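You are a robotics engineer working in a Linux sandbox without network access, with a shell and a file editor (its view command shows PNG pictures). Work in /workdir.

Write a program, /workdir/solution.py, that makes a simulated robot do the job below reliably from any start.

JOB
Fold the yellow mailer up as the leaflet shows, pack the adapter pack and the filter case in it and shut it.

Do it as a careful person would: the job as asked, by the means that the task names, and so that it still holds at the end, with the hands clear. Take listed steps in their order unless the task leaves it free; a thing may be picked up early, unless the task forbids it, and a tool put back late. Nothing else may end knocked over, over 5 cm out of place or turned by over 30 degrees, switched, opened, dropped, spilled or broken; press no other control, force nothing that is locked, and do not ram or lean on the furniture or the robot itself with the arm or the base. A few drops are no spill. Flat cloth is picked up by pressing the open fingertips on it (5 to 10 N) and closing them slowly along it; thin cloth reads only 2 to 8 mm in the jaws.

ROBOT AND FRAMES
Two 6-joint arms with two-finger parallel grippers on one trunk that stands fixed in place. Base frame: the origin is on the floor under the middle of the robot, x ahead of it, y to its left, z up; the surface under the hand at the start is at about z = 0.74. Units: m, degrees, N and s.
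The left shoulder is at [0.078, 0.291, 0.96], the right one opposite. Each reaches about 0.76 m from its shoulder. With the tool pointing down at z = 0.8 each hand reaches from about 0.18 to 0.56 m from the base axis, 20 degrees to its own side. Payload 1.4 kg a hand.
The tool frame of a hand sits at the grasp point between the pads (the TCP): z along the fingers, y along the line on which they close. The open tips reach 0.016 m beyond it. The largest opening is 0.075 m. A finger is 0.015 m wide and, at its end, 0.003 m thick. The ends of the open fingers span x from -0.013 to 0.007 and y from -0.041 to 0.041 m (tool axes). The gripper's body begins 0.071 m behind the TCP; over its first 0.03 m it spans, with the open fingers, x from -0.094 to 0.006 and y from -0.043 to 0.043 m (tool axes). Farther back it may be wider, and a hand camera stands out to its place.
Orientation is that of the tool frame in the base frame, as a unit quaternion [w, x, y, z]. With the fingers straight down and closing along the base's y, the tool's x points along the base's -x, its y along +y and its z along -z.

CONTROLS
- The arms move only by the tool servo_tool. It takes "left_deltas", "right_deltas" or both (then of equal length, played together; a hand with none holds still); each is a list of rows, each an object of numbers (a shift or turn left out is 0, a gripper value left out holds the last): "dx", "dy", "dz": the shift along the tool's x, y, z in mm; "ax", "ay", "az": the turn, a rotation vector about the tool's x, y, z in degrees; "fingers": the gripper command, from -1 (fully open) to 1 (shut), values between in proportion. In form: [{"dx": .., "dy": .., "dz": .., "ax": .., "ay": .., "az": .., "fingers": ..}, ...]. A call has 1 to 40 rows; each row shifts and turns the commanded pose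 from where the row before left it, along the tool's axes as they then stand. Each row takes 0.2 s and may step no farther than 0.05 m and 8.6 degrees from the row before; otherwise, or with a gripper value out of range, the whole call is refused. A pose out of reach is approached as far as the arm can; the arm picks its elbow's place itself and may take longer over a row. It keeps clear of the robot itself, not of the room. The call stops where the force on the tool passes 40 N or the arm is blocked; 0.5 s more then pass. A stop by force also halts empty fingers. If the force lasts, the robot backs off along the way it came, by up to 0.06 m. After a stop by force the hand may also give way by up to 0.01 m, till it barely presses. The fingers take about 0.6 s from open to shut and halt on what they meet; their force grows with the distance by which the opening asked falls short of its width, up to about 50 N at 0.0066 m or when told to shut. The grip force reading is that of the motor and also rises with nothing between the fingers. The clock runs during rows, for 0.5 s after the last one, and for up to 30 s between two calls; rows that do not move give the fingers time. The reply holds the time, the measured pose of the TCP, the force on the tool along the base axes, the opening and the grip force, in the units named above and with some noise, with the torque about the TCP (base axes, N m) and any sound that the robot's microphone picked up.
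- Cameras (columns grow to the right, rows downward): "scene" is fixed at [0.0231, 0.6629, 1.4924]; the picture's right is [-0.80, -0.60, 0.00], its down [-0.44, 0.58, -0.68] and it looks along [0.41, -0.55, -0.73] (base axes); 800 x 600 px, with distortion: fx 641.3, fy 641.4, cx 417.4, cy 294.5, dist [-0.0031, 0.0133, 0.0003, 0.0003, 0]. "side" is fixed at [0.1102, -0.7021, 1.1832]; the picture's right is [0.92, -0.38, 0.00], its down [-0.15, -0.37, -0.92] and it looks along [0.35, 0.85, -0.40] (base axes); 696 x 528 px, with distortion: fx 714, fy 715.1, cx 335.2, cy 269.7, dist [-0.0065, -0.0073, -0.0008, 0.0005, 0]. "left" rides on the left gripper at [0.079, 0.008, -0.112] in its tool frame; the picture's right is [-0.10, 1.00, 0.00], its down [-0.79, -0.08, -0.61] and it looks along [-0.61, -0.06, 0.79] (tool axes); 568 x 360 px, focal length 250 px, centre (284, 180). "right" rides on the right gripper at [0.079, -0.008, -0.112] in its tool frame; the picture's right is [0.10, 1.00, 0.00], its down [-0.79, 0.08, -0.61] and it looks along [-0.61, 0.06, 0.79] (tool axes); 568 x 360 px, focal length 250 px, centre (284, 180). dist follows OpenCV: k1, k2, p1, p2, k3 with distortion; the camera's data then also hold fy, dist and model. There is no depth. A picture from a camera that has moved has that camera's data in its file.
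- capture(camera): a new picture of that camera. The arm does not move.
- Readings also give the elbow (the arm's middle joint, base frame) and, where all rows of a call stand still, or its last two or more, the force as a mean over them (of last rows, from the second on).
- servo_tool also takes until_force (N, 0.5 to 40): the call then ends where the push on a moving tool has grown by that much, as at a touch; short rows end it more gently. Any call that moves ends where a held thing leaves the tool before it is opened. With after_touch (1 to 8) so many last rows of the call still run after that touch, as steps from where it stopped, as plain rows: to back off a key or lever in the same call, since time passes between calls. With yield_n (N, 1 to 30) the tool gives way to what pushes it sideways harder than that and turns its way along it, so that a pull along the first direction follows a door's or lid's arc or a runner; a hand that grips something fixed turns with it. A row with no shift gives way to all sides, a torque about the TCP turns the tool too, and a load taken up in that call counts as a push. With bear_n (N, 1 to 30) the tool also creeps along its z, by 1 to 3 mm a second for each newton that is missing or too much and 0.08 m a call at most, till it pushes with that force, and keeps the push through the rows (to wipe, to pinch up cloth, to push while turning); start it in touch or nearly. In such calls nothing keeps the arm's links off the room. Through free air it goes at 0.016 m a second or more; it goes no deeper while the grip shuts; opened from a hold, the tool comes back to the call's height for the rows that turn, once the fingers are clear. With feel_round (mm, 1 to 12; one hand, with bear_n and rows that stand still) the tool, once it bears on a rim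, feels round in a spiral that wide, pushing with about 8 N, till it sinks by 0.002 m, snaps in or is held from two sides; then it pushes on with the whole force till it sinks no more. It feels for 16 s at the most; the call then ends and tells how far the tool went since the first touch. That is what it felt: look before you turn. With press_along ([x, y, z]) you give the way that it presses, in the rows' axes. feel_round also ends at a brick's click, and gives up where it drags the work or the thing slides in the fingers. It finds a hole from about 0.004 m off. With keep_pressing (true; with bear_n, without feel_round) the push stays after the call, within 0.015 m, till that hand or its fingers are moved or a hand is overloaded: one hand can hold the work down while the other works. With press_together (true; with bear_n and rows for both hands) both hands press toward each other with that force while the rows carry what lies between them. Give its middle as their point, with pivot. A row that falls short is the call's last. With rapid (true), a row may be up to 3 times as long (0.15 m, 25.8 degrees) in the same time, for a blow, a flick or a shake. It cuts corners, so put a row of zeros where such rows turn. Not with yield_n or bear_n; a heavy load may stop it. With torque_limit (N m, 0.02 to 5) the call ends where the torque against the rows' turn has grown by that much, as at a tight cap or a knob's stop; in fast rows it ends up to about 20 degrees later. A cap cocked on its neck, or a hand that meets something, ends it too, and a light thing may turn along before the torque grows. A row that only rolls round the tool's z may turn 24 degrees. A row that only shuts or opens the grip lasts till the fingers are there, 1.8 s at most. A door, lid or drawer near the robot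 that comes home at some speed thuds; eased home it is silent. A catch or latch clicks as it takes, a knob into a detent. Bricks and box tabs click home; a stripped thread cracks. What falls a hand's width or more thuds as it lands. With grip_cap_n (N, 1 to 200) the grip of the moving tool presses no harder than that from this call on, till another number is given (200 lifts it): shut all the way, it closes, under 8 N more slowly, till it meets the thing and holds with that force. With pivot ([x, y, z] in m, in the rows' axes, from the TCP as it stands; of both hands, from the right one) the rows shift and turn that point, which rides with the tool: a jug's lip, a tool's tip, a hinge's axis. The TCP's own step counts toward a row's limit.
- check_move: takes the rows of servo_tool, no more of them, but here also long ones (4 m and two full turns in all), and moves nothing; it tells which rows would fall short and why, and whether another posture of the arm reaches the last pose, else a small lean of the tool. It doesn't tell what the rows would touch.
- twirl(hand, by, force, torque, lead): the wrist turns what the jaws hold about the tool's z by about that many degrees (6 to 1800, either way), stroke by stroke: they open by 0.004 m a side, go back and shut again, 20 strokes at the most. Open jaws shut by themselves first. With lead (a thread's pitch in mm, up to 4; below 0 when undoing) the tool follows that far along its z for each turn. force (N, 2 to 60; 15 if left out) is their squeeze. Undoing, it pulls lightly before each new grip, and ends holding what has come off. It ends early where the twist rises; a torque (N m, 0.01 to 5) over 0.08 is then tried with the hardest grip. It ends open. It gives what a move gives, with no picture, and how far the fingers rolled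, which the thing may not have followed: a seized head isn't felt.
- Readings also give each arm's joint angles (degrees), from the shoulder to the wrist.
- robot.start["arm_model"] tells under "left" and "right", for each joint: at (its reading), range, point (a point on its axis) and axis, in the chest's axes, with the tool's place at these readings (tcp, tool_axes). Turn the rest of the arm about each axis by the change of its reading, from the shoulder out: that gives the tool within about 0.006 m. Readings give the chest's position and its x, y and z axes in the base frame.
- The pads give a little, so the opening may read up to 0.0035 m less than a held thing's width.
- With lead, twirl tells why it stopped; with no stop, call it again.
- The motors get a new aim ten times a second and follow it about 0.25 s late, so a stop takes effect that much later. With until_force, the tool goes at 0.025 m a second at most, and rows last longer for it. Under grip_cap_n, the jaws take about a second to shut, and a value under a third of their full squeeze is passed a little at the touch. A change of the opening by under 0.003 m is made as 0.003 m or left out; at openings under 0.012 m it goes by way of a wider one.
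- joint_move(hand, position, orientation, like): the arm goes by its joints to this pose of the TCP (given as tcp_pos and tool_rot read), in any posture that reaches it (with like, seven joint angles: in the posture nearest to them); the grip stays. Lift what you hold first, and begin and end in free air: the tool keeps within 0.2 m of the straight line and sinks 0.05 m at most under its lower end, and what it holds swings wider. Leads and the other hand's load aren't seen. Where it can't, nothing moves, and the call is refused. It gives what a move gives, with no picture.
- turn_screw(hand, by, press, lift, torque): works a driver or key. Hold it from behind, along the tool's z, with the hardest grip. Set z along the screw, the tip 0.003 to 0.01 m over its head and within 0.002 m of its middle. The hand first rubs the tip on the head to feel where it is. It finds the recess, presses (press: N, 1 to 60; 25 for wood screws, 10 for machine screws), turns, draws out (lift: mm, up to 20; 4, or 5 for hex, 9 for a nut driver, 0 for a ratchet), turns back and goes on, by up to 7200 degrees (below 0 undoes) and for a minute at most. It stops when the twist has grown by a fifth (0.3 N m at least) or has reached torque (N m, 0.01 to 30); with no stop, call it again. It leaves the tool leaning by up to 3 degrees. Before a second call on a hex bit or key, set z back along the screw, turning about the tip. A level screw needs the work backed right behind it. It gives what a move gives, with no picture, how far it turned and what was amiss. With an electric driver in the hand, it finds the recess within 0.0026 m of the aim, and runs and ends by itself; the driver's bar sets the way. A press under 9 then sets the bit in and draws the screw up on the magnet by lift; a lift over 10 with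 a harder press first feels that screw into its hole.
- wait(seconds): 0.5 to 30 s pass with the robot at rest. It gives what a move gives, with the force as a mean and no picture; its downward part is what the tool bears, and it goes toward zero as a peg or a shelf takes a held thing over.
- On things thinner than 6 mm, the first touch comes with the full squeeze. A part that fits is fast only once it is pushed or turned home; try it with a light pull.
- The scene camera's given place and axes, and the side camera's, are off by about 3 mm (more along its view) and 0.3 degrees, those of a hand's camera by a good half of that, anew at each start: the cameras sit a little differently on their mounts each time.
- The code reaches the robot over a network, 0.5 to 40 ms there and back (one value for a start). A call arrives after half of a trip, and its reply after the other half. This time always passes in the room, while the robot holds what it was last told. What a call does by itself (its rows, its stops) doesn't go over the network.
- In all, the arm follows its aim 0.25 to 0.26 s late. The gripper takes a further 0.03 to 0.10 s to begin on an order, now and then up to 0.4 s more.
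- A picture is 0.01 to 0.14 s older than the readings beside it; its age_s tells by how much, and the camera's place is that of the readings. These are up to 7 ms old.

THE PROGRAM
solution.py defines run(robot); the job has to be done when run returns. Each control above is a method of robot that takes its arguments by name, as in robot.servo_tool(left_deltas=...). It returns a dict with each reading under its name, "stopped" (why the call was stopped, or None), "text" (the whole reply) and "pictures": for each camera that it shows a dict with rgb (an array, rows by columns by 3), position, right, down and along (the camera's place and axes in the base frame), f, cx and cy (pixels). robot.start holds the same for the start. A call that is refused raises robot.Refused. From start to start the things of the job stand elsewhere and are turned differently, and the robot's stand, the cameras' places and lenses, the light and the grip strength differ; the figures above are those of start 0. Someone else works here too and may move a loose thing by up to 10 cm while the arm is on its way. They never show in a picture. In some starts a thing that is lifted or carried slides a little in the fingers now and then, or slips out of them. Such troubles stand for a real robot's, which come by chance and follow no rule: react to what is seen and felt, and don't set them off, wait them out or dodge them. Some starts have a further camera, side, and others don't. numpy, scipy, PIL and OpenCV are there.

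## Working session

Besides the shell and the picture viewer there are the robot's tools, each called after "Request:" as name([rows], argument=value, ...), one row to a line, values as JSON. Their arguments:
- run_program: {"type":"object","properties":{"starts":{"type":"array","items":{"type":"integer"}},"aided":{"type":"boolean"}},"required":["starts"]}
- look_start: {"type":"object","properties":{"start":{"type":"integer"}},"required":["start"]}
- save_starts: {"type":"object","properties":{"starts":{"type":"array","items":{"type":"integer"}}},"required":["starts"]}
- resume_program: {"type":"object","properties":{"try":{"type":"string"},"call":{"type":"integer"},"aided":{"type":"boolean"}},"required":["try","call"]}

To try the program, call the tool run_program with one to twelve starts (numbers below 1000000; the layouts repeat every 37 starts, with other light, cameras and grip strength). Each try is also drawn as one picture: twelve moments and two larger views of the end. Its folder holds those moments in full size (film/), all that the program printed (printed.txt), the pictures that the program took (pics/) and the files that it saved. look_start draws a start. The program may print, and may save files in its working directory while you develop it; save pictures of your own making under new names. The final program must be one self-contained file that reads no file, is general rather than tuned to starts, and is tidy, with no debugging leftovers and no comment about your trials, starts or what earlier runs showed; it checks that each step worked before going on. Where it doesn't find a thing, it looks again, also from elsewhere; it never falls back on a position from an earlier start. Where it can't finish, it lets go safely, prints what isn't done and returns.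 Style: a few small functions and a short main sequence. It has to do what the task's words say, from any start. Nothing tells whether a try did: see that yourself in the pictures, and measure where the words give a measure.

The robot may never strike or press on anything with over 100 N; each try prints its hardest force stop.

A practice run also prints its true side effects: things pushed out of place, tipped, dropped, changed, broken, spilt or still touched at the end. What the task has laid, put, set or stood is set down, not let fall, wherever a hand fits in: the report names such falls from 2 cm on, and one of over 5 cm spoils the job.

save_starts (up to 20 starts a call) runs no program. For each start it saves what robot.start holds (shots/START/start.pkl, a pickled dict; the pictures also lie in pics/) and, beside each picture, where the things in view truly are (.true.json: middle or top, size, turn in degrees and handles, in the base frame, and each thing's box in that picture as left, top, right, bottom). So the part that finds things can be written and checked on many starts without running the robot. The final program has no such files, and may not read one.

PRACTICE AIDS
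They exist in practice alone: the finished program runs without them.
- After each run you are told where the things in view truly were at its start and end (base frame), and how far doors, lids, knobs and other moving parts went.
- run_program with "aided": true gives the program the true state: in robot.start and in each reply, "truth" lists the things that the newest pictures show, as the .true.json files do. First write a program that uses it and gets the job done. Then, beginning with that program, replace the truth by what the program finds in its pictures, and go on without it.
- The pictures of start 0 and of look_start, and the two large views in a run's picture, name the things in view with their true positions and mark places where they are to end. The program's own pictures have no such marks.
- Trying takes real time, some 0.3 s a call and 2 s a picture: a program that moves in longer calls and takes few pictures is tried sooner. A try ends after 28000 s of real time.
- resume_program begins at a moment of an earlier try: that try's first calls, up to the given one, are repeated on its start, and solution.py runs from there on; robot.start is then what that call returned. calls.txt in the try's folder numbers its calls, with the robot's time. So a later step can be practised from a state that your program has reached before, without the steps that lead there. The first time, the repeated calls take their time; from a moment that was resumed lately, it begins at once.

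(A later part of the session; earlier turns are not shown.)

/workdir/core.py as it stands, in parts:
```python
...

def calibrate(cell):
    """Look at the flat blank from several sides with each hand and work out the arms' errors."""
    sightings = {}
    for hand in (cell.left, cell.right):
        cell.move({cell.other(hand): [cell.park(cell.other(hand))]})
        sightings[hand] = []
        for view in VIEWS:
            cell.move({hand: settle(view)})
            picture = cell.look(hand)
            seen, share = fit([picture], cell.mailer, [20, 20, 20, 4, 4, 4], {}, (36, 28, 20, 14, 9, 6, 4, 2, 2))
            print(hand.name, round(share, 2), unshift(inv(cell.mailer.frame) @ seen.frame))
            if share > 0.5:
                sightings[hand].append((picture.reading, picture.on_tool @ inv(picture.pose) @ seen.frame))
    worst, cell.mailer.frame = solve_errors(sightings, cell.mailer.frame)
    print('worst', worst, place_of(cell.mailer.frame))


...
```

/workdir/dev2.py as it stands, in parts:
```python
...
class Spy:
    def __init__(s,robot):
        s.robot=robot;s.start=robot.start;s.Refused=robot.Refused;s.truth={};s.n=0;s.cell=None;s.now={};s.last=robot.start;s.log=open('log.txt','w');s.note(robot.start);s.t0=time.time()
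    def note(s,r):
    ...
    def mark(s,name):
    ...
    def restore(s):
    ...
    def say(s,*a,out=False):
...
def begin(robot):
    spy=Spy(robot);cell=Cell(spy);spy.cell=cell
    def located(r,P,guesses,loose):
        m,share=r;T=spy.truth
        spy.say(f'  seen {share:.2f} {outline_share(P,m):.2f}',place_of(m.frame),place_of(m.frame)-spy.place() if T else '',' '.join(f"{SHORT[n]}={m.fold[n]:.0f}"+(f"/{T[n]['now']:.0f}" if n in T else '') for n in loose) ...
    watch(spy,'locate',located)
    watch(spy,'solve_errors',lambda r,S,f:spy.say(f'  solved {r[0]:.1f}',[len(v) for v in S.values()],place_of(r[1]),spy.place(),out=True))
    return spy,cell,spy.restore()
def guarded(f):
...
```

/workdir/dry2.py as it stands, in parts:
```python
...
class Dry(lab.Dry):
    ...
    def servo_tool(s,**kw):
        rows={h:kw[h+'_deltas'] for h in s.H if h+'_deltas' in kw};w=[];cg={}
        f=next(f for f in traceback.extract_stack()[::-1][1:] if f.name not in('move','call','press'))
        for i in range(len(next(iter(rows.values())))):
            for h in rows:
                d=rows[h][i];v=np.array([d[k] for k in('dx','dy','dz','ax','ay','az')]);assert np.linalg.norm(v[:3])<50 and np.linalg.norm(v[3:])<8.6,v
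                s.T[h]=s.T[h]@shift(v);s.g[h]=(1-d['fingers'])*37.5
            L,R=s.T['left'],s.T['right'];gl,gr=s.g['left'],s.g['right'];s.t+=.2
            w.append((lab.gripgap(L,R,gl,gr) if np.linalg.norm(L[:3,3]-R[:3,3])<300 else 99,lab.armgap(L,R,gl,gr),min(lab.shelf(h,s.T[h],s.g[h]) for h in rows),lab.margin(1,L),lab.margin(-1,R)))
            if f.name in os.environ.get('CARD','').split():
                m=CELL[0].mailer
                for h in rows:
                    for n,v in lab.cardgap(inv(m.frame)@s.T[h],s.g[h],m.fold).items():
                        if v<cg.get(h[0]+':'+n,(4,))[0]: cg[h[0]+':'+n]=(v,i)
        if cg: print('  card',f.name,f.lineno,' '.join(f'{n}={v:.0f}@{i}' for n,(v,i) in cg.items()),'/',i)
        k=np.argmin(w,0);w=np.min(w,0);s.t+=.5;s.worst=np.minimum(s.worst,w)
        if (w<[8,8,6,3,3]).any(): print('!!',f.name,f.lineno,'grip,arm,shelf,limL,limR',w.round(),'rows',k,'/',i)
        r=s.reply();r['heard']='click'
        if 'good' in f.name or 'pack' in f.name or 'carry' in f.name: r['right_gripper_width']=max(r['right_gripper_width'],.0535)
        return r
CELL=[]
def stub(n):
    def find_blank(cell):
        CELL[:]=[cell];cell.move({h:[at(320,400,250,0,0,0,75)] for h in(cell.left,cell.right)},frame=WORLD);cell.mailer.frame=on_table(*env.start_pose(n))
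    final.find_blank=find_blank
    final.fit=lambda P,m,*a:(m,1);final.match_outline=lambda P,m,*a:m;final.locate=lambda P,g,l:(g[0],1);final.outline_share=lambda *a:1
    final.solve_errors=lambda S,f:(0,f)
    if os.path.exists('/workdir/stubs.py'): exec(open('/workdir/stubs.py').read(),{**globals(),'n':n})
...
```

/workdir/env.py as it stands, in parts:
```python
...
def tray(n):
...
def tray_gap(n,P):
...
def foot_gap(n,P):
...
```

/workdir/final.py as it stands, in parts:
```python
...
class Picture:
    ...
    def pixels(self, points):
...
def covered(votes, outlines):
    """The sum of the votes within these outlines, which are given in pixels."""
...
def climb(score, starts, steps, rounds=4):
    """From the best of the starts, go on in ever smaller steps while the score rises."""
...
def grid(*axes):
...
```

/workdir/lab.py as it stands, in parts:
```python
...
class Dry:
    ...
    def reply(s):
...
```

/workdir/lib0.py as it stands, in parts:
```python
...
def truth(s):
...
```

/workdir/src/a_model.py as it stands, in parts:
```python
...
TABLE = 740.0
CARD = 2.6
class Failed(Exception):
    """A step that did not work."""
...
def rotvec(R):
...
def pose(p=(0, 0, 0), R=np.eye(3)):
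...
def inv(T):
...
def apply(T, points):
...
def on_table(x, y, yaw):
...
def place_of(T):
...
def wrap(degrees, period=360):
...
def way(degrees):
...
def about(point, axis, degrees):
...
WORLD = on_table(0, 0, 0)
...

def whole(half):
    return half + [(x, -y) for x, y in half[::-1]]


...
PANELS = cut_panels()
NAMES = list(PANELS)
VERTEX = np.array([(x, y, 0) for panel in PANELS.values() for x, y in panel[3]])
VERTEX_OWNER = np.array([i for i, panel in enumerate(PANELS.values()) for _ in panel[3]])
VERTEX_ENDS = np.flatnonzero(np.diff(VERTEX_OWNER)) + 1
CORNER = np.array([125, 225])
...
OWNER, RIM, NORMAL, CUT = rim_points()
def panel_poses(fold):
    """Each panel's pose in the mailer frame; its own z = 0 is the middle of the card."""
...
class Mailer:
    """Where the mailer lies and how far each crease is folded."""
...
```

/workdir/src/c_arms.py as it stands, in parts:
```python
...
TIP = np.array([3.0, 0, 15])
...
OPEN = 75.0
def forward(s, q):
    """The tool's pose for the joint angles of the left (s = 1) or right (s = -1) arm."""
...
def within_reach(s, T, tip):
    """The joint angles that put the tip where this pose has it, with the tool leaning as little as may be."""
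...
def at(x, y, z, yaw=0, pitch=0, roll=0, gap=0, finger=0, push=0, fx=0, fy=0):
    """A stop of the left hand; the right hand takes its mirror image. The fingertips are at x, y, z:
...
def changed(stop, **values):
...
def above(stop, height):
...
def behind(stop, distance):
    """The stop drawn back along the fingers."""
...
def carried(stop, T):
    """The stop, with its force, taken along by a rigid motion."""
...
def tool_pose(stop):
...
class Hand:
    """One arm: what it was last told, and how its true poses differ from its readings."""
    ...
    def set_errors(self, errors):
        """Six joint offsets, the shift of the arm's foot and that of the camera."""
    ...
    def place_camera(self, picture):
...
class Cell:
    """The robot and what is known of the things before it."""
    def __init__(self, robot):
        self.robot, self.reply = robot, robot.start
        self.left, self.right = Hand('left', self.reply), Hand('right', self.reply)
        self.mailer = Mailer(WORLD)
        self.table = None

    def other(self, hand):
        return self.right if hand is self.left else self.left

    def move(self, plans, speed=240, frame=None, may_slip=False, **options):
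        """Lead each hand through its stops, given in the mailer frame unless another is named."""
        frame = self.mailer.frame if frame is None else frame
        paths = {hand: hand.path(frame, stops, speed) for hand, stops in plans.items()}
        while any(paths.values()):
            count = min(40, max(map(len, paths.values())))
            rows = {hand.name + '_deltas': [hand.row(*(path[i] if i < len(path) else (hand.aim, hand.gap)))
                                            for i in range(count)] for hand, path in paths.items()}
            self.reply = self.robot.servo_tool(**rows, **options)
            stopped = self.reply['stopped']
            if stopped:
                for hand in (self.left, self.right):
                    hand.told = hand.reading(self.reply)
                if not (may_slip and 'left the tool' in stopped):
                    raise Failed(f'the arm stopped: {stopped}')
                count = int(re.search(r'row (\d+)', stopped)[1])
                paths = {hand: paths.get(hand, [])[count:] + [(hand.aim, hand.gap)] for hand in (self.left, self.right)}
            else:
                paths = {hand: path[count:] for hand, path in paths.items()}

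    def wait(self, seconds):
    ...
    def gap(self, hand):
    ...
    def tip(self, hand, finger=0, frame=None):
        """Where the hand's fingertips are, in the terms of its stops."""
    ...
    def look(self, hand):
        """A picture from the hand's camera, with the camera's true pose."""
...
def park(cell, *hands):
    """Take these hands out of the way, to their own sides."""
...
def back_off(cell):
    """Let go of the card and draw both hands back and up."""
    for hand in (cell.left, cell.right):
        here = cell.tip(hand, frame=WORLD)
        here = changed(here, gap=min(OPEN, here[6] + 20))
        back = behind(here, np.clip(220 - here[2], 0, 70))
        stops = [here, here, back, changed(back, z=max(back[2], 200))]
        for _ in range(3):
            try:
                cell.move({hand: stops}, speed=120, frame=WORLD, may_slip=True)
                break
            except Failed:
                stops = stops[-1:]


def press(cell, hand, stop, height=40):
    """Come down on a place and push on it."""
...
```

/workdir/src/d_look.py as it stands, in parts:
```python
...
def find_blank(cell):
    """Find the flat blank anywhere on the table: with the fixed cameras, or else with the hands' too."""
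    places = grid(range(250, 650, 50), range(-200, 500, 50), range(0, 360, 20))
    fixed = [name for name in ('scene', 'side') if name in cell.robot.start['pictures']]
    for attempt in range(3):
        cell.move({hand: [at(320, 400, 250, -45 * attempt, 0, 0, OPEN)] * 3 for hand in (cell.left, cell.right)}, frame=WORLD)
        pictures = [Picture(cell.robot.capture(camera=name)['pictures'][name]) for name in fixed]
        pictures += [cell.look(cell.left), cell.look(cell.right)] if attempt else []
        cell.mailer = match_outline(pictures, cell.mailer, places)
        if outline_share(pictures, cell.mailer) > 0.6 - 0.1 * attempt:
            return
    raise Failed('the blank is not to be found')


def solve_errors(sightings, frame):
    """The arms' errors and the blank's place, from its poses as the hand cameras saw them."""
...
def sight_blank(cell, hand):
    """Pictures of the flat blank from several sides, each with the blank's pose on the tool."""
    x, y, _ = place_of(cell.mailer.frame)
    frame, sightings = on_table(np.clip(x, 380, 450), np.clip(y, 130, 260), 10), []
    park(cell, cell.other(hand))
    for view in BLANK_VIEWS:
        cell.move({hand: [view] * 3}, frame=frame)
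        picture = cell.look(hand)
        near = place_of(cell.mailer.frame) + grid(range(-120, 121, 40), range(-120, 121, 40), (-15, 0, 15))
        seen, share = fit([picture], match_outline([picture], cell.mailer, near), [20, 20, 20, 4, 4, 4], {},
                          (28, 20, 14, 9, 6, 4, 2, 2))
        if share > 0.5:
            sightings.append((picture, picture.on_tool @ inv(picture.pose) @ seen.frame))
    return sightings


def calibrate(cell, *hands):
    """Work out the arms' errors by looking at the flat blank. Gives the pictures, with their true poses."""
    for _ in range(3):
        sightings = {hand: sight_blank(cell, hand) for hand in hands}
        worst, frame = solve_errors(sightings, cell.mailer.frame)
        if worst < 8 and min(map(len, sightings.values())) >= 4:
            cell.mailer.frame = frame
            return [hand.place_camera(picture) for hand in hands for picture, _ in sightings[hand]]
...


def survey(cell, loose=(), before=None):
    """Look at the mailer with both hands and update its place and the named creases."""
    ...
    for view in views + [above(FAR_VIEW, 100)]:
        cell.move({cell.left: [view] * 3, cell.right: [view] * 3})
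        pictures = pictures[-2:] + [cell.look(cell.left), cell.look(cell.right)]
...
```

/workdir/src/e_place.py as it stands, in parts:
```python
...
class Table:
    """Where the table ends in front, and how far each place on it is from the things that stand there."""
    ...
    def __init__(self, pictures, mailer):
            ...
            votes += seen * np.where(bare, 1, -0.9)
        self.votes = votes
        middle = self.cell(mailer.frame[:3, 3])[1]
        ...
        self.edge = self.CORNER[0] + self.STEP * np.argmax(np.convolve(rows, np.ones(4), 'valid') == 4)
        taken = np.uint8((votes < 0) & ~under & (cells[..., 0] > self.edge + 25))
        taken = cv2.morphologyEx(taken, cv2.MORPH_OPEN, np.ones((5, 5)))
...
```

View /workdir/v/a.png

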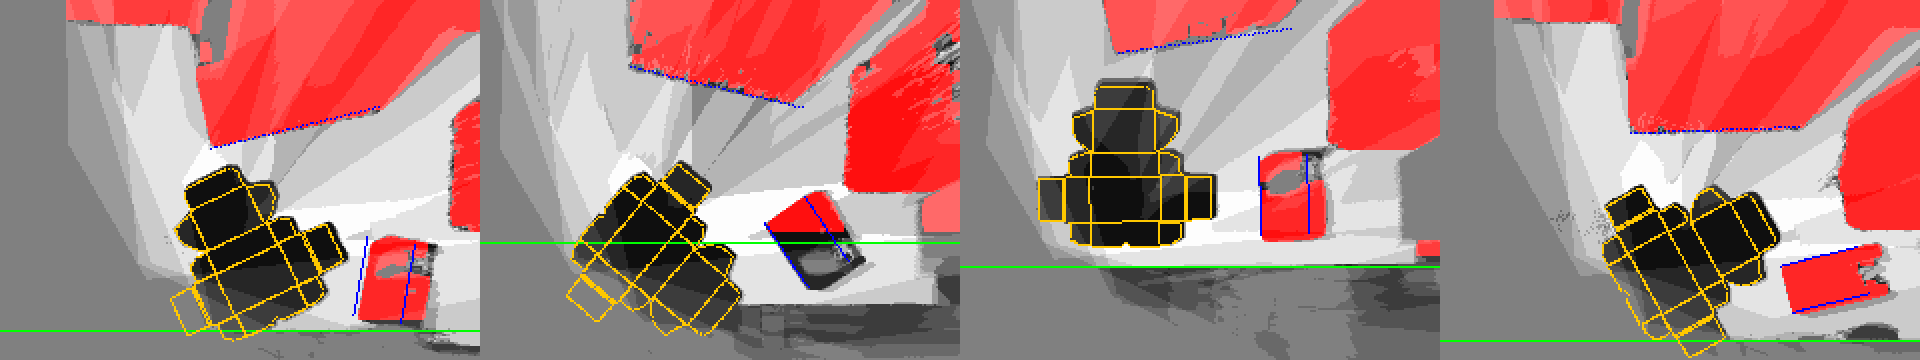

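```bash
cd /workdir; python - <<'E'
p='src/e_place.py';s=open(p).read()
i=s.index('        self.votes = votes');j=s.index('        taken = np.uint8')
s=s[:i]+'''        no_table = ((votes > 0) & ~under).sum(1)[:self.cell(mailer.frame[:3, 3])[0]] < 10
        self.edge = self.CORNER[0] + self.STEP * np.flatnonzero(np.r_[True, no_table])[-1]
'''+s[j:]
s=s.rstrip()+'''

    def crowding(self, rim, place, room=15):
        """By how much the mailer at this place comes too near to things, or to the table's edge."""
        nearest = self.distance[self.cell(apply(on_table(*place), rim))].min()
        return max(room - nearest, 0) + max(self.edge + 75 - place[0], 0)


WORK_PLACE = np.array([392, 140, 10])


def low_rim(mailer):
    rim = mailer.rim()[::3]
    return rim[rim[:, 2] < 70]


def work_place(cell):
    """The free place for the mailer that is handiest for the arms."""
    rim = low_rim(cell.mailer)
    return min(WORK_PLACE + grid(range(-60, 61, 6), range(0, 181, 6), [0]),
               key=lambda place: abs(place - WORK_PLACE) @ (1, 0.6, 0) + 20 * cell.table.crowding(rim, place))


def in_place(cell):
    here = place_of(cell.mailer.frame)
    off = here - work_place(cell)
    return (abs(off) < (14, 22, 5)).all() and cell.table.crowding(low_rim(cell.mailer), here, 5) < 10


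def turning_place(cell, here, goal):
    """Where to turn the blank on its way, so that it sweeps over nothing."""
    def cost(via):
        corners = np.array([here, (*via, here[2]), (*via, goal[2]), goal])
        path = np.linspace(corners[:-1], corners[1:], 9)[1:].reshape(-1, 3)
        length = np.linalg.norm(np.diff(corners[:, :2], axis=0), axis=1) @ (1.2, 0, 1)
        return length + 0.5 * max(via[1] - 220, 0) + 5 * sum(cell.table.crowding(rim, place) for place in path)

    rim = low_rim(cell.mailer)
    return min(grid(range(330, 441, 15), range(110, 321, 15)), key=cost)


def drag(cell, grips, places):
    """Press a fingertip of each hand on the blank, at these points, and draw it through the places."""
    plans = {}
    for hand, point in grips.items():
        points = np.array([apply(on_table(*place) @ inv(on_table(*places[0])), (*point, TABLE))[:2] for place in places])
        pull = np.gradient(points, axis=0)
        pull *= 6 / np.linalg.norm(pull, axis=1)[:, None]
        plans[hand] = [at(x, hand.s * y, CARD, -60, 20, 0, 0, 0, 9, fx, hand.s * fy) for (x, y), (fx, fy) in zip(points, pull)]
    starts = {hand: changed(stops[0], fx=0, fy=0) for hand, stops in plans.items()}
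    cell.move({hand: [above(stop, 70), above(stop, 8)] for hand, stop in starts.items()}, frame=WORLD)
    cell.move({hand: [above(starts[hand], 0), starts[hand]] + stops + stops[-1:] * 2 for hand, stops in plans.items()},
              speed=60, frame=WORLD)
    cell.move({hand: [above(stops[-1], 2), above(stops[-1], 70)] for hand, stops in plans.items()}, frame=WORLD)
    cell.mailer.frame = on_table(*places[-1])


def move_blank(cell):
    """One stroke towards the work place: one hand shifts the flat blank, two hands turn it."""
    here, goal = place_of(cell.mailer.frame), work_place(cell)
    by = wrap(goal[2] - here[2])
    target = turning_place(cell, here, np.r_[goal[:2], here[2] + by]) if abs(by) >= 5 else goal[:2]
    if abs(by) >= 5 and np.linalg.norm(target - here[:2]) < 25:
        by = np.clip(by, -70, 70)
        grips = {hand: here[:2] + hand.s * 95 * way(100 - by / 2) for hand in (cell.left, cell.right)}
        drag(cell, grips, np.linspace(here, here + (0, 0, by), 2 + int(abs(by) / 6)))
    else:
        park(cell, cell.right)
        drag(cell, {cell.left: here[:2]}, [here, np.r_[target, here[2]]])


def on_front_wall(gap, tilt=0, y=35):
    """The fingers astride the standing front wall, which is tipped outwards by tilt."""
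    return carried(at(-56.5, y, 29, -90, 30, 0, gap), about((-56.5, 0, CARD / 2), Y, -tilt))


def move_box(cell):
    """Take the mailer by its front wall and slide it to the work place."""
    open_, shut = on_front_wall(34), on_front_wall(0)
    cell.move({cell.left: [changed(above(open_, 70), y=90), above(open_, 40), open_]})
    cell.move({cell.left: [shut] * 4}, grip_cap_n=200)
    cell.mailer.frame = on_table(*work_place(cell))
    cell.move({cell.left: [shut] * 3}, speed=80)
    cell.move({cell.left: [open_] * 3}, may_slip=True)
    cell.move({cell.left: [above(open_, 45), changed(above(open_, 70), y=90)]}, may_slip=True)


'''
open(p,'w').write(s)
p='src/d_look.py';s=open(p).read()
s=s.replace('''def find_blank(''','''def view_frame(cell):
    """The mailer's frame, as far as the arms can follow it."""
    return on_table(*np.clip(place_of(cell.mailer.frame), (375, 110, 0), (430, 260, 20)))


def find_blank(''')
s=s.replace('''    x, y, _ = place_of(cell.mailer.frame)
    frame, sightings = on_table(np.clip(x, 380, 450), np.clip(y, 130, 260), 10), []
''','''    sightings = []
''').replace("cell.move({hand: [view] * 3}, frame=frame)","cell.move({hand: [view] * 3}, frame=view_frame(cell))")
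s=s.replace("cell.right: [view] * 3})","cell.right: [view] * 3}, frame=view_frame(cell))")
i=s.index('def calibrate');j=s.index('def survey')
s=s[:i]+'''def calibrate(cell):
    """Work out the arms' errors by looking at the flat blank. Gives the pictures, with their true poses."""
    for _ in range(3):
        sightings = {hand: sight_blank(cell, hand) for hand in cell.hands}
        worst, frame = solve_errors(sightings, cell.mailer.frame)
        if worst < 8 and min(map(len, sightings.values())) >= 4:
            cell.mailer.frame = frame
            return [hand.place_camera(picture) for hand in cell.hands for picture, _ in sightings[hand]]
        for hand in cell.hands:
            hand.set_errors(np.zeros(18))
        find_blank(cell)
    raise Failed('the views of the blank do not agree')


'''+s[j:]
s=s.replace("for hand in (cell.left, cell.right)","for hand in cell.hands").replace("cell.move({cell.left: [view] * 3, cell.right: [view] * 3}","cell.move({hand: [view] * 3 for hand in cell.hands}")
s=s.replace("[cell.look(cell.left), cell.look(cell.right)]","[cell.look(hand) for hand in cell.hands]")
open(p,'w').write(s)
p='src/c_arms.py';s=open(p).read()
s=s.replace("self.left, self.right = Hand('left', self.reply), Hand('right', self.reply)","self.hands = self.left, self.right = Hand('left', self.reply), Hand('right', self.reply)")
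s=s.replace("in (self.left, self.right)","in self.hands").replace("in (cell.left, cell.right)","in cell.hands")
s=s.replace("        self.table = None\n","        self.table, self.clicks, self.locked, self.packed = None, 0, set(), set()\n")
s=s.replace("            stopped = self.reply['stopped']\n","            self.clicks += 'click' in str(self.reply.get('heard'))\n            stopped = self.reply['stopped']\n")
s=s.replace('''    def other(self, hand):''','''    @property
    def fold(self):
        return self.mailer.fold

    def other(self, hand):''')
open(p,'w').write(s)
p='src/e_place.py';s=open(p).read();open(p,'w').write(s.replace("in (cell.left, cell.right)","in cell.hands"))
E
cat > src/f_fold.py <<'E'
# ---------------------------------------------------------------- walls and ears
# A crease springs back by some 60 degrees, so each is bent well past square and held there a while.

ON_SIDE_FLAP = at(0, 185, CARD, -85, 42, 0, 70, 0, 25)
EARS = [f'{side} {end} ear' for side in ('left', 'right') for end in ('front', 'back')]


def beyond(angle, angles):
    return [a for a in angles if a > angle] or angles[-1:]


def lift_off(cell, hand, stop):
    cell.move({hand: [above(stop, 0), above(stop, 100)]})


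def catch_front_wall(cell):
    """Pin the floor with one finger, hook the front wall's edge with the other and roll the hand."""
    hand, stop = cell.left, at(-46, 25, CARD, -90, 0, 2.5, OPEN, 1, 4)
    park(cell, cell.right)
    press(cell, hand, stop, 45)
    cell.move({hand: [changed(stop, gap=65)] * 4 + [changed(stop, gap=65, push=16, roll=0)] * 2}, grip_cap_n=5)
    cell.move({hand: [changed(stop, gap=60, roll=-a, push=18) for a in range(0, 27, 2)]}, grip_cap_n=10, may_slip=True)
    cell.move({hand: [changed(stop, roll=-26, push=18)] * 2 + [changed(above(stop, 28), x=-47, roll=-26),
                                                              changed(above(stop, 48), x=-60, roll=20)]}, may_slip=True)
    cell.fold['front wall'] = 8


def fold_front_wall(cell):
    """One hand holds the floor down, a finger of the other goes under the raised wall and takes it over."""
    def under_wall(angle, force=3):
        x, z = (-56.5, CARD / 2) + 61 * way(180 - angle) - depth * way(180 - max(angle, 70))
        fx, fz = force * way(90 - angle) - 5 * max(way(angle)[0], 0) * way(180 - angle)
        return at(x, 25, z, -90, 0, 20, 60, -1, -fz, fx)

    rest, hold = cell.fold['front wall'], at(25, 50, CARD, 0, 10, -40, 0, 0, 22)
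    depth = min(10, 61 * way(rest)[1] - 2)
    start = above(under_wall(rest), 0)
    cell.move({cell.right: [above(hold, 100)], cell.left: [changed(start, x=-130, z=start[2] + 48)]})
    press(cell, cell.right, hold)
    sweep = [under_wall(a) for a in [rest, rest + 5] + beyond(rest + 10, list(range(30, 136, 15)))]
    cell.move({cell.left: [changed(start, x=-130, z=start[2] + 18), changed(start, x=-125), start] + sweep
               + [under_wall(144, 10)]}, speed=80)
    cell.wait(15)
    cell.move({cell.left: [under_wall(a) for a in (120, 100, 80)] + [changed(start, x=-75, z=90)]})
    lift_off(cell, cell.right, hold)
    cell.fold['front wall'] = 85


def under_lid(angle, force=1.2):
    """A finger of the open hand under the lid's edge, as lid and back wall rise together."""
    turns = np.interp(angle, [30, 90], [15, 0]), np.interp(angle, [60, 148], [14, 5]), np.interp(angle, [30, 90], [-59, -50])
    x, z = (56.5, CARD / 2) + 190 * way(angle) + (2 + 8 * way(angle)[1]) * way(angle - 90)
    fx, fz = force * way(angle + 90)
    return changed(behind(at(x, 72.7, z, *turns, OPEN, 1), -30), push=-fz, fx=fx)


def behind_back_wall(angle, force, radius=55):
    x, z = (56.5, CARD / 2) + radius * way(angle) + 5 * way(angle - 90)
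    fx, fz = force * way(angle + 90)
    return at(x, 55, z, 0, 5, -50, OPEN, 1, -fz, fx)


def raise_back_wall(cell):
    """One hand tips the blank up by its front wall, so that the other gets under the lid and raises it."""
    left, right = cell.hands
    astride, under, hold = on_front_wall(40, 5, 52), under_lid(8, 0), at(-20, 78, CARD, -105, 40, 10, 0, 0, 20)

    def held(tilt, height):
        return above(on_front_wall(0, tilt, 52), height)

    cell.move({right: [changed(above(astride, 70), y=90), above(astride, 40), astride],
               left: [at(130, 200, 120, 10, 20, -50, OPEN, 1), changed(under, y=92, z=30)]})
    cell.move({right: [held(5, 0)] * 4 + [held(45, 50)]}, grip_cap_n=25)
    cell.move({left: [changed(under, y=90), under]}, speed=80)
    cell.move({right: [held(10, 15), held(5, 0), astride, astride, above(astride, 50)]}, may_slip=True)
    cell.move({right: [changed(hold, x=-45, y=120, z=85, push=0)]})
    press(cell, right, hold, 60)
    cell.move({left: [under_lid(a) for a in (10, 20, 35, 50, 65, 80, 95, 104)]}, speed=160)
    cell.wait(4)
    cell.move({left: [under_lid(a) for a in (90, 75, 60, 45, 35)]})
    cell.move({right: [above(hold, 0), above(hold, 10), above(ON_SIDE_FLAP, 15)]})
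    cell.fold['back wall'] = 45


def fold_back_wall(cell):
    left, right = cell.hands
    if cell.fold['back wall'] < 25:
        raise_back_wall(cell)
    else:
        under = under_lid(cell.fold['back wall'] - 15, 0)
        cell.move({left: [at(40, 200, 150, 0, 10, -50, OPEN, 1), changed(under, y=170), under], right: [above(ON_SIDE_FLAP, 60)]})
    press(cell, right, ON_SIDE_FLAP, 10)
    cell.move({left: [under_lid(a) for a in beyond(cell.fold['back wall'] - 1, [45, 60, 75, 90, 105, 120, 130])]
               + [behind_back_wall(126, 2, 100), behind_back_wall(126, 3)]}, speed=160)
    cell.move({left: [behind_back_wall(*a) for a in ((135, 5), (145, 11), (154, 13))]}, speed=80)
    cell.wait(15)
    cell.move({left: [behind_back_wall(*a) for a in ((145, 8), (130, 3), (110, 1), (90, 0))]}, speed=160)
    cell.move({left: [at(95, 70, 56, 0, 0, -50, OPEN, 1), at(95, 160, 56, 0, 0, -50, 30, 1),
                      at(70, 175, 60, 0, 10, -50, 0, 1), at(0, 175, 90, 0, 20, -50, 0, 1)]})
    lift_off(cell, right, ON_SIDE_FLAP)
    cell.fold.update({'back wall': 92, 'left back ear': -25, 'right back ear': -25})


def behind_flap(crease, angle, force=0, back=0):
    """The shut fingers behind an upright flap that swings inwards about the crease at (x, y, z)."""
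    end = np.sign(crease[0])
    out, inward = way(90 + end * angle), way(90 + end * (angle + 90))
    if end > 0:
        yaw, pitch, clear = np.interp(angle, [0, 90, 142], [5, 15, 35]), np.interp(angle, [90, 142], [5, 0]), 5
    else:
        yaw, pitch = np.interp(angle, [0, 45, 110], [-22, -15, 15]), np.interp(angle, [110, 142], [18, 10])
        clear = np.interp(angle, [0, 90], [12, 4])
    x, y = crease[:2] + (43 if crease[2] < 60 else 40) * out - (clear + back) * inward
    return at(x, y, crease[2], yaw, pitch, -58, 0, 0, 0, *(force * inward))


def fold_ear(cell, hand, name):
    crease, rest = (57 if 'back' in name else -57, 85, 13), cell.fold[name]
    start = behind_flap(crease, rest, back=18)
    cell.move({hand: [changed(start, x=0 if 'back' in name else -50, y=170, z=70), changed(start, y=160, z=40)]})
    angles = [rest] + beyond(rest, [10, 35, 60, 90, 115, 140])
    cell.move({hand: [changed(start, y=150), start] + [behind_flap(crease, a, 2.2) for a in angles]}, speed=80)
    cell.wait(10)
    cell.move({hand: [behind_flap(crease, 115, 0.5), behind_flap(crease, 90), behind_flap(crease, 70),
                      changed(behind_flap(crease, 70), x=crease[0] / 3, y=140, z=50)]}, speed=120)
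    cell.fold[name] = 85


def right_back_wall(cell, hand):
    """Nudge the back wall upright from behind."""
    clear = at(90, 65, 48, 0, 0, -55)
    cell.move({hand: [changed(clear, x=20, y=165), changed(clear, y=165), clear]})
    cell.move({hand: [changed(clear, x=70)] + [changed(clear, x=59, fx=-1)] * 3}, speed=60)
    cell.move({hand: [clear, changed(clear, y=165), at(0, 175, 90, 0, 20, -50)]})


def fold_ears(cell, hand):
    press(cell, cell.other(hand), ON_SIDE_FLAP, 60)
    for name in (f'{hand.name} back ear', f'{hand.name} front ear'):
        if cell.fold[name] < 72:
            fold_ear(cell, hand, name)
    if hand is cell.left:
        right_back_wall(cell, hand)
    lift_off(cell, cell.other(hand), ON_SIDE_FLAP)


# ---------------------------------------------------------------- the double side walls

def under_side(angle, force=1):
    y, z = (88.2, CARD / 2) + 100 * way(angle) + 3 * way(angle - 90)
    fy, fz = force * way(angle + 90)
    return at(np.interp(angle, [10, 90], [0, -12]), y, z, 0, np.interp(angle, [10, 90], [25, 38]), -50, 0, -1, -fz, 0, fy)


def astride_side(inner, outer, push=0, fy=0, x=-12, pitch=38):
    """The two fingertips at these places (y, z), inside and outside a side wall."""
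    dy, dz = np.subtract(outer, inner) / (1, way(pitch)[0])
    return at(x, *inner, 0, pitch, np.degrees(np.arctan2(dz, dy)), np.hypot(dy, dz), -1, push, 0, fy)


def on_side(z, gap=0, push=0, y=90):
    """The hand over a side wall, with its outer finger at y."""
    return at(0, y, z, 0, 35, 0, gap, 1, push)


def tip_up_by_front(cell, hand):
    """The other hand lifts the mailer by its front wall; this one gets under its side flap."""
    holder, astride, down = cell.other(hand), on_front_wall(40, 7), on_front_wall(0)
    cell.move({holder: [changed(above(astride, 70), y=90), above(astride, 40), astride], hand: BESIDE_FLAP})
    before = cell.tip(holder)
    cell.move({holder: [on_front_wall(0, 7)] * 4 + [above(on_front_wall(0, 32), 60)]}, grip_cap_n=200)
    cell.move({hand: UNDER_FLAP}, speed=120)
    cell.move({holder: [above(on_front_wall(0, 10), 15), down, down], hand: [under_side(10, 0)]}, speed=100)
    cell.move({holder: [changed(down, push=14, fy=-2)] * 2}, speed=50)
    dx, dy = ((cell.tip(holder) - down - before + astride) * holder.mirror)[:2]
    cell.mailer.frame = cell.mailer.frame @ pose((dx, dy, 0))


def tip_up_by_side(cell, hand):
    """The other hand tips the mailer by its finished side wall; this one gets under its side flap."""
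    def held(tilt, z):
        return carried(on_side(z, y=86), about((0, 90, 0), X, -tilt))

    holder = cell.other(hand)
    cell.move({holder: OFF_SIDE[::-1], hand: BESIDE_FLAP})
    cell.move({holder: [held(0, 17)] * 4}, grip_cap_n=200)
    cell.move({holder: [held(15, 17)] * 2}, speed=100)
    cell.move({hand: UNDER_FLAP}, speed=120)
    cell.move({holder: [held(-3, 15)] * 3, hand: [under_side(10, 0)]}, speed=100)
    cell.move({holder: [changed(held(-3, 15), push=16)] * 2}, speed=50)


BESIDE_FLAP = [at(-20, 200, 110, 0, 25, -50, 0, -1), changed(under_side(10, 0), y=238, z=40)]
UNDER_FLAP = [changed(under_side(10, 0), y=230, z=30), changed(under_side(10, 0), z=30)]
OFF_SIDE = [on_side(17, 26, y=98), changed(on_side(105, 26, y=98), x=-25)]
OFF_FRONT = [on_front_wall(40), above(on_front_wall(40), 45), changed(above(on_front_wall(40), 70), y=90)]


def roll_side(cell, hand):
    """Raise the side flap, roll it over the ears, squeeze it and press its tabs home. True once they click."""
    clicks = cell.clicks
    cell.move({hand: [under_side(a) for a in (20, 35, 50, 65, 80, 92)]}, speed=120)
    for stops in ([((86, 103), (130, 52)), ((74, 98), (108, 48), 0, -2), ((64, 84), (90, 46), 0, -3)],
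                  [((69, 70), (90, 45), 3, -3), ((69, 61), (90, 42), 5, -3)],
                  [((63, 48), (90, 39), 3, -2, -8), ((62, 38), (90, 38), 2, -1, -4, 36)]):
        cell.move({hand: [astride_side(*stop) for stop in stops]}, speed=60, may_slip=True)
    cell.move({hand: [on_side(17, 30)]}, speed=50, may_slip=True)
    for squeeze, push in ((6, 14), (10, 20), (16, 26)):
        cell.move({hand: [on_side(19)] * 4}, speed=50, may_slip=True, grip_cap_n=200)
        cell.mailer.frame = cell.mailer.frame @ pose((0, hand.s * (cell.tip(hand, 1)[1] - 90), 0))
        cell.move({hand: [on_side(19)] * 3 + [on_side(15, push=push)] * 3}, speed=50, may_slip=True, grip_cap_n=squeeze)
        if cell.clicks > clicks:
            return True
        cell.move({hand: [on_side(19, 14)] * 2}, speed=50, may_slip=True)
    return False


def fold_side(cell, hand):
    holder = cell.other(hand)
    by_side = holder.name in cell.locked
    (tip_up_by_side if by_side else tip_up_by_front)(cell, hand)
    if roll_side(cell, hand):
        cell.locked.add(hand.name)
    for one, stops in ((hand, OFF_SIDE + [changed(OFF_SIDE[1], y=160)]), (holder, OFF_SIDE if by_side else OFF_FRONT)):
        cell.move({one: stops[:1] * 3}, may_slip=True)
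        cell.move({one: stops}, may_slip=True)
    cell.fold.update({name: angle for name, angle in BOX.items() if hand.name in name or name.count(' ') < 2})


E
cat > src/g_pack.py <<'E'
# ---------------------------------------------------------------- the goods

# name: length, width and height, and the place across the mailer where it goes
GOODS = {'adapter pack': ((72, 52, 18), 35), 'filter case': ((56, 56, 17), -35)}
GOODS_VIEWS = [at(430, 330, 240, -90, 0, 0, OPEN), at(430, 170, 240, -90, 0, 0, OPEN), at(340, 250, 240, -20, 0, 0, OPEN),
               at(380, 60, 260, -90, 0, 0, OPEN)]
GRASP = at(3, 0, 9, 0, 33, 0, OPEN)


def see_good(picture, name, places):
    """The place where the red pack or the blue case fits the picture best, or None."""
    r, g, b = cv2.split(picture.rgb)
    mask = np.uint8(r > 2.2 * g + 10 if name == 'adapter pack' else (b > 1.5 * r + 5) & (b > 1.25 * g))
    mask = cv2.morphologyEx(cv2.morphologyEx(mask, cv2.MORPH_OPEN, np.ones((2, 2))), cv2.MORPH_CLOSE, np.ones((9, 9)))
    for contour in cv2.findContours(mask, cv2.RETR_EXTERNAL, cv2.CHAIN_APPROX_SIMPLE)[0]:
        cv2.fillConvexPoly(mask, cv2.convexHull(contour), 1)
    votes = picture.votes(mask > 0)
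    length, width, height = GOODS[name][0]
    corners = grid((-length / 2, length / 2), (-width / 2, width / 2), (3.5, 3.5 + height))

    def outline(place):
        return cv2.convexHull(np.float32(picture.pixels(apply(on_table(*place), corners))))[:, 0]

    place = climb(lambda v: covered(votes, [outline(v)]), places, [12, 12, 24], 5)
    return place if covered(votes, [outline(place)]) > 0.5 * cv2.contourArea(outline(place)) / 4 > 20 else None


def see_packed(cell, name):
    """Look into the mailer: the place of this good if it is there, or None."""
    cell.move({cell.right: [at(-10, 160, 110, 0, 25, 0, OPEN)] + [at(-20, -GOODS[name][1], 130, 0, 15, 0, OPEN)] * 3})
    places = [place_of(cell.mailer.frame @ pose((x, y, 0))) for x, y in grid((-20, 0, 20), range(-50, 51, 25))]
    place = see_good(cell.look(cell.right), name, places)
    cell.move({cell.right: [at(-20, 160, 130, 0, 15, 0, OPEN)]})
    return place


def find_good(cell, name):
    for view in GOODS_VIEWS:
        cell.move({cell.right: [view] * 3}, frame=WORLD)
        place = see_good(cell.look(cell.right), name, grid(range(200, 700, 30), range(-480, 100, 30), [0]))
        if place is not None:
            return place
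    place = see_packed(cell, name)
    if place is None:
        raise Failed(f'the {name} is not to be found')
    return place


def awkwardness(hand, frame, stop):
    """How far the tool must lean to reach this stop, plus how far its camera comes too near the robot."""
    T = frame @ tool_pose(stop * hand.mirror)
    reached = forward(hand.s, within_reach(hand.s, T, TIP))
    nearest = apply(reached, grid([-20, 100], (-30, 30), (-71, -135)))[:, 0].min()
    return np.linalg.norm(rotvec(T[:3, :3].T @ reached[:3, :3])) + max(172 - nearest, 0)


def best_grasp(cell, name, place, stop):
    """Of the good's frames that look alike, the one from which this stop is easiest; and how awkward it is."""
    frames = [on_table(*place[:2], place[2] + a) for a in range(0, 360, 180 if name == 'adapter pack' else 90)]
    frame = min(frames, key=lambda f: awkwardness(cell.right, f, stop) + 0.02 * abs(wrap(place_of(f)[2] - 25)))
    return frame, awkwardness(cell.right, frame, stop)


def pick(cell, name):
    """Find a good and grip it. Gives its frame and the stop, which is upright where the hand has no room to lean."""
    hand, place = cell.right, find_good(cell, name)
    for _ in range(4):
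        stop = GRASP if best_grasp(cell, name, place, GRASP)[1] < 12 else changed(GRASP, x=0, pitch=-8)
        frame = best_grasp(cell, name, place, stop)[0]
        cell.move({hand: [above(stop, 110)] + [above(stop, 70)] * 3}, frame=frame)
        seen = see_good(cell.look(hand), name, place + grid(range(-100, 101, 25), range(-100, 101, 25), [0]))
        still = seen is not None and np.linalg.norm((seen - place)[:2]) < 15 and abs(wrap(seen[2] - place[2], 90)) < 12
        place = find_good(cell, name) if seen is None else seen
        if still:
            frame = on_table(*place[:2], place_of(frame)[2] + wrap(place[2] - place_of(frame)[2], 90))
            cell.move({hand: [above(stop, 35), stop, stop]}, speed=100, frame=frame)
            cell.move({hand: [changed(stop, gap=0)] * 5}, frame=frame, grip_cap_n=25)
            return frame, changed(stop, gap=0)
    raise Failed(f'the {name} does not keep its place')


def check_grip(cell, name):
    if abs(cell.gap(cell.right) - GOODS[name][0][1]) > 6:
        raise Failed(f'the {name} is not in the fingers')


def turn_good(cell, frame, stop):
    """Set the good down again where it was, turned so that the leaning hand can take it."""
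    turned = on_table(*frame[:2, 3], 80)
    cell.move({cell.right: [above(stop, 4)]}, speed=60, frame=frame)
    cell.move({cell.right: [above(stop, 4), stop, stop]}, speed=60, frame=turned)
    cell.move({cell.right: [changed(stop, gap=OPEN)] * 3 + [changed(above(stop, 110), gap=OPEN)]}, frame=turned, may_slip=True)


def pack(cell, name):
    hand, ((_, width, _), y) = cell.right, GOODS[name]
    frame, stop = pick(cell, name)
    check_grip(cell, name)
    if stop[4] < GRASP[4]:
        turn_good(cell, frame, stop)
        frame, stop = pick(cell, name)
        check_grip(cell, name)
    down = carried(changed(GRASP, x=2, y=-y, z=13, gap=0), about((2, -y, 13), X, -y / 3))
    inside = abs(apply(inv(cell.mailer.frame), frame[:3, 3])[:2]).max() < 90
    cell.move({hand: [above(stop, 80 if inside else 30)]}, frame=frame)
    beside = [] if inside else [changed(GRASP, y=160, z=40, gap=0), changed(GRASP, y=150, z=85, gap=0)]
    cell.move({hand: beside + [above(down, 72), above(down, 45)]})
    check_grip(cell, name)
    cell.move({hand: [down, down]}, speed=80)
    loose = changed(down, gap=width + 9)
    cell.move({hand: [loose] * 3}, may_slip=True)
    cell.move({hand: [loose, changed(loose, x=-10, z=95)]}, may_slip=True)
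    place = see_packed(cell, name)
    if place is not None and (abs(apply(inv(cell.mailer.frame), (*place[:2], TABLE))[:2] - (4, y)) < (18, 14)).all():
        cell.packed.add(name)


E
cat > src/h_lid.py <<'E'
# ---------------------------------------------------------------- the lid

WINGS = ['left lid wing', 'right lid wing']
LID = ['lid', 'tuck flap'] + WINGS


def on_panel(name, stop, lid, tuck=0):
    """A stop given for the upright lid and tuck flap, taken along with the named panel as they bend."""
    upright = {**Mailer(WORLD).fold, **BOX}
    i = NAMES.index(name)
    return carried(stop, panel_poses({**upright, 'lid': lid, 'tuck flap': tuck})[i] @ inv(panel_poses(upright)[i]))


def on_tuck(tuck, lid, pitch, y, gap=0, push=0):
    return changed(on_panel('tuck flap', at(56.5, y, 197.4, -90, pitch, 0, gap), lid, tuck), push=push)


def fold_tuck(cell):
    """Grip the tuck flap from the side and bend it over, pressing the light box down."""
    hand, rest, lid = cell.right, cell.fold['tuck flap'], cell.fold['lid']
    astride = on_tuck(rest, lid, 80, 48, 40)
    cell.move({hand: [changed(astride, x=0, y=160), changed(astride, y=130), astride]})
    cell.move({hand: [on_tuck(rest, lid, 80, 48)] * 4}, grip_cap_n=200)
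    cell.move({hand: [on_tuck(rest, lid, 80, 48, push=6)] * 2}, speed=50)
    cell.move({hand: [on_tuck(a, -a / 8, 85, 48, push=7) for a in beyond(rest, [30, 60, 90, 122])]}, speed=80)
    cell.wait(8)
    astride = on_tuck(72, -5, 82, 48, 30)
    cell.move({hand: [on_tuck(a, -10, 85, 48, push=7) for a in (100, 80)] + [changed(astride, gap=0), astride, astride]},
              speed=90, may_slip=True)
    cell.move({hand: [changed(astride, y=130)]}, may_slip=True)
    cell.fold.update({'tuck flap': 67, 'lid': 0})


def fold_wing(cell, hand):
    """The other hand holds the lid by its tuck flap while this one pushes its wing over."""
    def on_wing(angle, force=0, back=0):
        return on_panel('lid', behind_flap((56.5, 77.3, 128), angle, force, back), -10)

    holder, name = cell.other(hand), f'{hand.name} lid wing'
    rest, tuck, lid = cell.fold[name], cell.fold['tuck flap'] + 3, cell.fold['lid']
    astride, start = on_tuck(tuck, lid, 25, 10, 50), on_wing(rest, back=15)
    cell.move({holder: [behind(astride, 45), astride], hand: [changed(start, x=0, y=180), changed(start, y=170)]})
    cell.move({holder: [changed(astride, gap=0)] * 4}, grip_cap_n=200)
    cell.move({holder: [changed(astride, gap=0, push=7)] * 2 + [on_tuck(tuck + 5, -10, 25, 10, push=7)] * 2}, speed=50)
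    cell.move({hand: [start]})
    cell.move({hand: [on_wing(a, 0.8 + a / 70) for a in [rest] + beyond(rest, [20, 45, 70, 90, 115, 140, 154])]}, speed=80)
    cell.wait(10)
    cell.move({hand: [on_wing(115, 1), on_wing(90), on_wing(70), changed(on_wing(70), y=150)]}, speed=120)
    astride = on_tuck(tuck, 0, 25, 10, 50)
    cell.move({holder: [changed(astride, gap=0), astride, astride]}, may_slip=True)
    cell.move({holder: [behind(astride, 45)]}, may_slip=True)
    cell.fold.update({name: 90, 'lid': 0})


def spanning(near, far, finger, force):
    """The left hand across the lid, with its fingertips at these places (x, z)."""
    dx, dz = np.subtract(far, near) / (1, way(15)[0])
    x, z = far if finger > 0 else near
    return at(x, -45, z, -90, 15, np.degrees(np.arctan2(dz, dx)), np.hypot(dx, dz), finger, -force[1], force[0])


def tucking(lid, tuck, on_flap=0, on_lid=0):
    """One finger bends the tuck flap in while the other bears on the lid."""
    angle, slope = 90 + lid + tuck, np.interp(lid, [0, 20, 60], [3, 20, 35])
    out = 30 * way(angle) + CARD / 2 * way(angle - 90)
    near = (56.5, 62.4) + 110 * way(90 + lid) + out
    far = near + way(slope) * (CARD / 2 - out @ way(lid)) / way(slope - lid)[0]
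    return spanning(near, far, -1, on_flap * way(angle + 90) - on_lid * way(lid))


def pressing_lid(lid, near, force):
    return spanning(near, (56.5, 62.4) + 80 * way(90 + lid) + CARD / 2 * way(lid), 1, -force * way(lid))


def shut_lid(cell):
    """One hand backs the box; the other brings the lid down with the tuck flap bent in, and presses it home."""
    left, right = cell.hands
    lid, tuck, backing = max(cell.fold['lid'], 0), cell.fold['tuck flap'], at(65, 60, 46, -4, 0, -55)
    aside = changed(backing, yaw=4, x=76, y=140, z=70)
    over = changed(tucking(lid, tuck), gap=48)
    cell.move({right: [changed(aside, x=0, y=170, z=100), aside, changed(backing, yaw=2, x=74, y=110)],
               left: [at(-20, 150, 220, -40, 15, 0, 48, -1), changed(over, y=40, z=215), changed(over, z=200)]})
    cell.move({right: [changed(backing, yaw=0, x=72), backing, backing]}, speed=60)
    cell.move({left: [changed(tucking(lid, a, 3), gap=48) for a in beyond(tuck, [90, 110])]}, speed=60)
    cell.move({left: [tucking(lid, 113, 3, 0.5)] * 2}, speed=60, may_slip=True)
    for angles in ((15, 30), (45,), (60,), (71,)):
        if angles[-1] > lid:
            cell.move({left: [tucking(a, 113, 3, 0.5 + a / 40) for a in angles if a > lid]}, speed=60, may_slip=True)
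    for stop in ((77, (-53, 71), 3), (83, (-65, 71), 4), (90, (-78, 66), 5), (90, (-78, 66), 9)):
        cell.move({left: [pressing_lid(*stop)] * 2}, speed=60, may_slip=True)
    cell.wait(10)
    stop = pressing_lid(90, (-78, 66), 0)
    cell.move({left: [stop, above(stop, 80)], right: [changed(backing, yaw=2, x=74), aside]}, may_slip=True)
    cell.fold.update({'lid': 90, 'tuck flap': 90})


E
cat > src/i_main.py <<'E'
# ---------------------------------------------------------------- the job

def achieve(cell, what, done, act, *args, loose=(), tries=3):
    """Act, look, and act again until it is done."""
    for _ in range(tries):
        if done():
            return
        before = dict(cell.fold)
        try:
            act(cell, *args)
        except Failed as trouble:
            print(f'{what}: {trouble}')
            back_off(cell)
        survey(cell, loose, before)
    if not done():
        raise Failed(f'could not {what}')


def make_room(cell):
    achieve(cell, 'slide the mailer within reach', lambda: in_place(cell), move_box)


def lay_out(cell):
    find_blank(cell)
    cell.table = Table(calibrate(cell), cell.mailer)
    achieve(cell, 'slide the blank within reach', lambda: in_place(cell), move_blank, tries=10)
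    calibrate(cell)


def raise_walls(cell):
    achieve(cell, 'lift the front wall', lambda: cell.fold['front wall'] > 6, catch_front_wall, loose=['front wall'], tries=4)
    achieve(cell, 'fold the front wall', lambda: cell.fold['front wall'] > 78, fold_front_wall, loose=['front wall'] + EARS[::2])
    achieve(cell, 'fold the back wall', lambda: cell.fold['back wall'] > 82, fold_back_wall, loose=WALLS + EARS)


def fold_all_ears(cell):
    make_room(cell)
    for hand in (cell.right, cell.left):
        achieve(cell, f'fold the {hand.name} ears', lambda: all(cell.fold[ear] >= 72 for ear in EARS if hand.name in ear),
                fold_ears, hand, loose=WALLS + EARS)


def lock_sides(cell):
    for hand in cell.hands:
        make_room(cell)
        achieve(cell, f'lock the {hand.name} side', lambda: hand.name in cell.locked, fold_side, hand,
                loose=[f'{hand.name} outer wall'])


def pack_goods(cell):
    for name in GOODS:
        make_room(cell)
        achieve(cell, f'pack the {name}', lambda: name in cell.packed, pack, name, tries=4)


def fold_lid_flaps(cell):
    achieve(cell, 'fold the tuck flap', lambda: cell.fold['tuck flap'] > 50, fold_tuck, loose=LID)
    for hand, wing in zip(cell.hands, WINGS):
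        achieve(cell, f'fold the {wing}', lambda: cell.fold[wing] > 85, fold_wing, hand, loose=LID)


def shut(cell):
    achieve(cell, 'shut the lid', lambda: cell.fold['lid'] > 84, shut_lid, loose=LID)


STEPS = [lay_out, raise_walls, fold_all_ears, lock_sides, pack_goods, fold_lid_flaps, shut]


def run(robot):
    cell = Cell(robot)
    for i, step in enumerate(STEPS):
        try:
            step(cell)
        except (Failed, robot.Refused) as trouble:
            back_off(cell)
            print(f'Stopped: {trouble}. Not done:', ', '.join(s.__name__.replace('_', ' ') for s in STEPS[i:]))
            return
    print('The mailer is folded, packed and shut.')
E
python - <<'E'
p='/workdir/src/a_model.py';s=open(p).read()
s=s.replace('''NAMES = list(PANELS)
''','''NAMES = list(PANELS)
WALLS = ['front wall', 'back wall']
BOX = {name: 82 if 'top' in name else 98 if 'inner' in name else 90 for name in NAMES if 'wall' in name or 'ear' in name}
''');open(p,'w').write(s)
p='/workdir/src/f_fold.py';s=open(p).read()
s=s.replace("if hand.name in name or name.count(' ') < 2","if hand.name in name or name in WALLS");open(p,'w').write(s)
s=open('/workdir/dev2.py').read()
s+='''def whole(spy,cell,res,stop=None):
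    """the job, with a mark after each part"""
    for k,f in enumerate(final.STEPS):
        if res and k<res[0]: continue
        spy.part=k;f(cell);spy.mark((k+1,f.__name__))
        if f.__name__==stop: break
def watch_steps(spy,cell):
    f=final.achieve
    def achieve(cell,what,done,act,*a,**k):
        n=[0];fresh=not done()
        def counted(*b): n[0]+=1;spy.say('ACT',what,n[0]);act(*b)
        try: f(cell,what,done,counted,*a,**k)
        finally:
            if n[0]>1: spy.say(f'{what} x{n[0]}',out=True)
        if fresh and spy.part>0: spy.mark((spy.part,what))
    final.achieve=achieve
'''
s=s.replace("    return spy,cell,spy.restore()","    watch_steps(spy,cell)\n    return spy,cell,spy.restore()").replace("s.now={};","s.now={};s.part=0;")
s=s.replace("def whole(","def job(")
open('/workdir/dev2.py','w').write(s)
E
cat > solution.py <<'E'
import sys;sys.path.insert(0,'/workdir')
from dev2 import *
run=guarded(job)
E
cat > stubs.py <<'E'
def _table(self,P,m,n=n,env=env,np=np,TABLE=TABLE):
    cells=(np.dstack([*np.indices(self.SHAPE),np.zeros(self.SHAPE)])*5+(*self.CORNER,TABLE)).reshape(-1,3);self.edge=env.EDGE[n]
    T=env.tray(n);q=np.abs((cells-T[:3,3])@T[:3,:3])[:,:2]-(60,100);d1=np.linalg.norm(np.maximum(q,0),axis=1)
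    a,b=np.array(env.FOOT[n],float).reshape(2,2);u=(b-a)/np.linalg.norm(b-a);v=np.array([-u[1],u[0]]);L=np.linalg.norm(b-a)
    d=cells[:,:2]-(a+b)/2-v*100;q=np.abs(np.c_[d@u,d@v])-(L/2,100);self.distance=np.minimum(d1,np.linalg.norm(np.maximum(q,0),axis=1)).reshape(self.SHAPE)
final.Table.__init__=_table
_g={k:np.array([*np.array(lib0.truth(n)[k]['centre'][:2])*1000,lib0.truth(n)[k]['yaw']+90]) for k in GOODS}
def _see(p,name,places,_g=_g,CELL=CELL,final=final):
    if len(places)==15: return final.place_of(CELL[0].mailer.frame@final.pose((4,final.GOODS[name][1],0)))
    return _g[name]
final.see_good=_see
def _turn(cell,frame,stop,f=final.turn_good,_g=_g):
    print('   turn good',final.place_of(frame).round());f(cell,frame,stop);_g['adapter pack'][2]=80
final.turn_good=_turn
def _drag(cell,grips,places,f=final.drag,n=n,env=env):
    P=np.concatenate([np.linspace(a,b,8) for a,b in zip(places,places[1:])])
    print('   drag',len(grips),np.round(places[0]),np.round(places[-1]),'gap',round(min(min(env.tray_gap(n,apply(on_table(*p),RIM)),env.foot_gap(n,apply(on_table(*p),RIM))) for p in P)));f(cell,grips,places)
final.drag=_drag
def _box(cell,f=final.move_box): f(cell);print('   box to',place_of(cell.mailer.frame).round())
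final.move_box=_box
E
python - <<'E'
s=open('/workdir/dry2.py').read()
s=s.replace("def stub(n):\n","def stub(n):\n    import importlib;importlib.reload(final)\n").replace("if 'good' in f.name or 'pack' in f.name or 'carry' in f.name: r['right_gripper_width']=max","if f.name in('pick','pack','turn_good'): r['right_gripper_width']=max")
s=s.replace("not in('move','call','press')","not in('move','call','press','lift_off')")
open('/workdir/dry2.py','w').write(s)
E
python build.py; time python dry2.py 0
```

```text
  solved 0.0 [5, 5] [395. 176.  10.] [395. 176.  10.]
  solved 0.0 [5, 5] [395. 176.  10.] [395. 176.  10.]
   box to [392. 194.  10.]
   box to [392. 140.  10.]
dry 0 257 calls 491 s [11.  16.3 26.4  6.   6. ]
real	0m9.567s
user	0m9.149s
sys	0m0.443s
```

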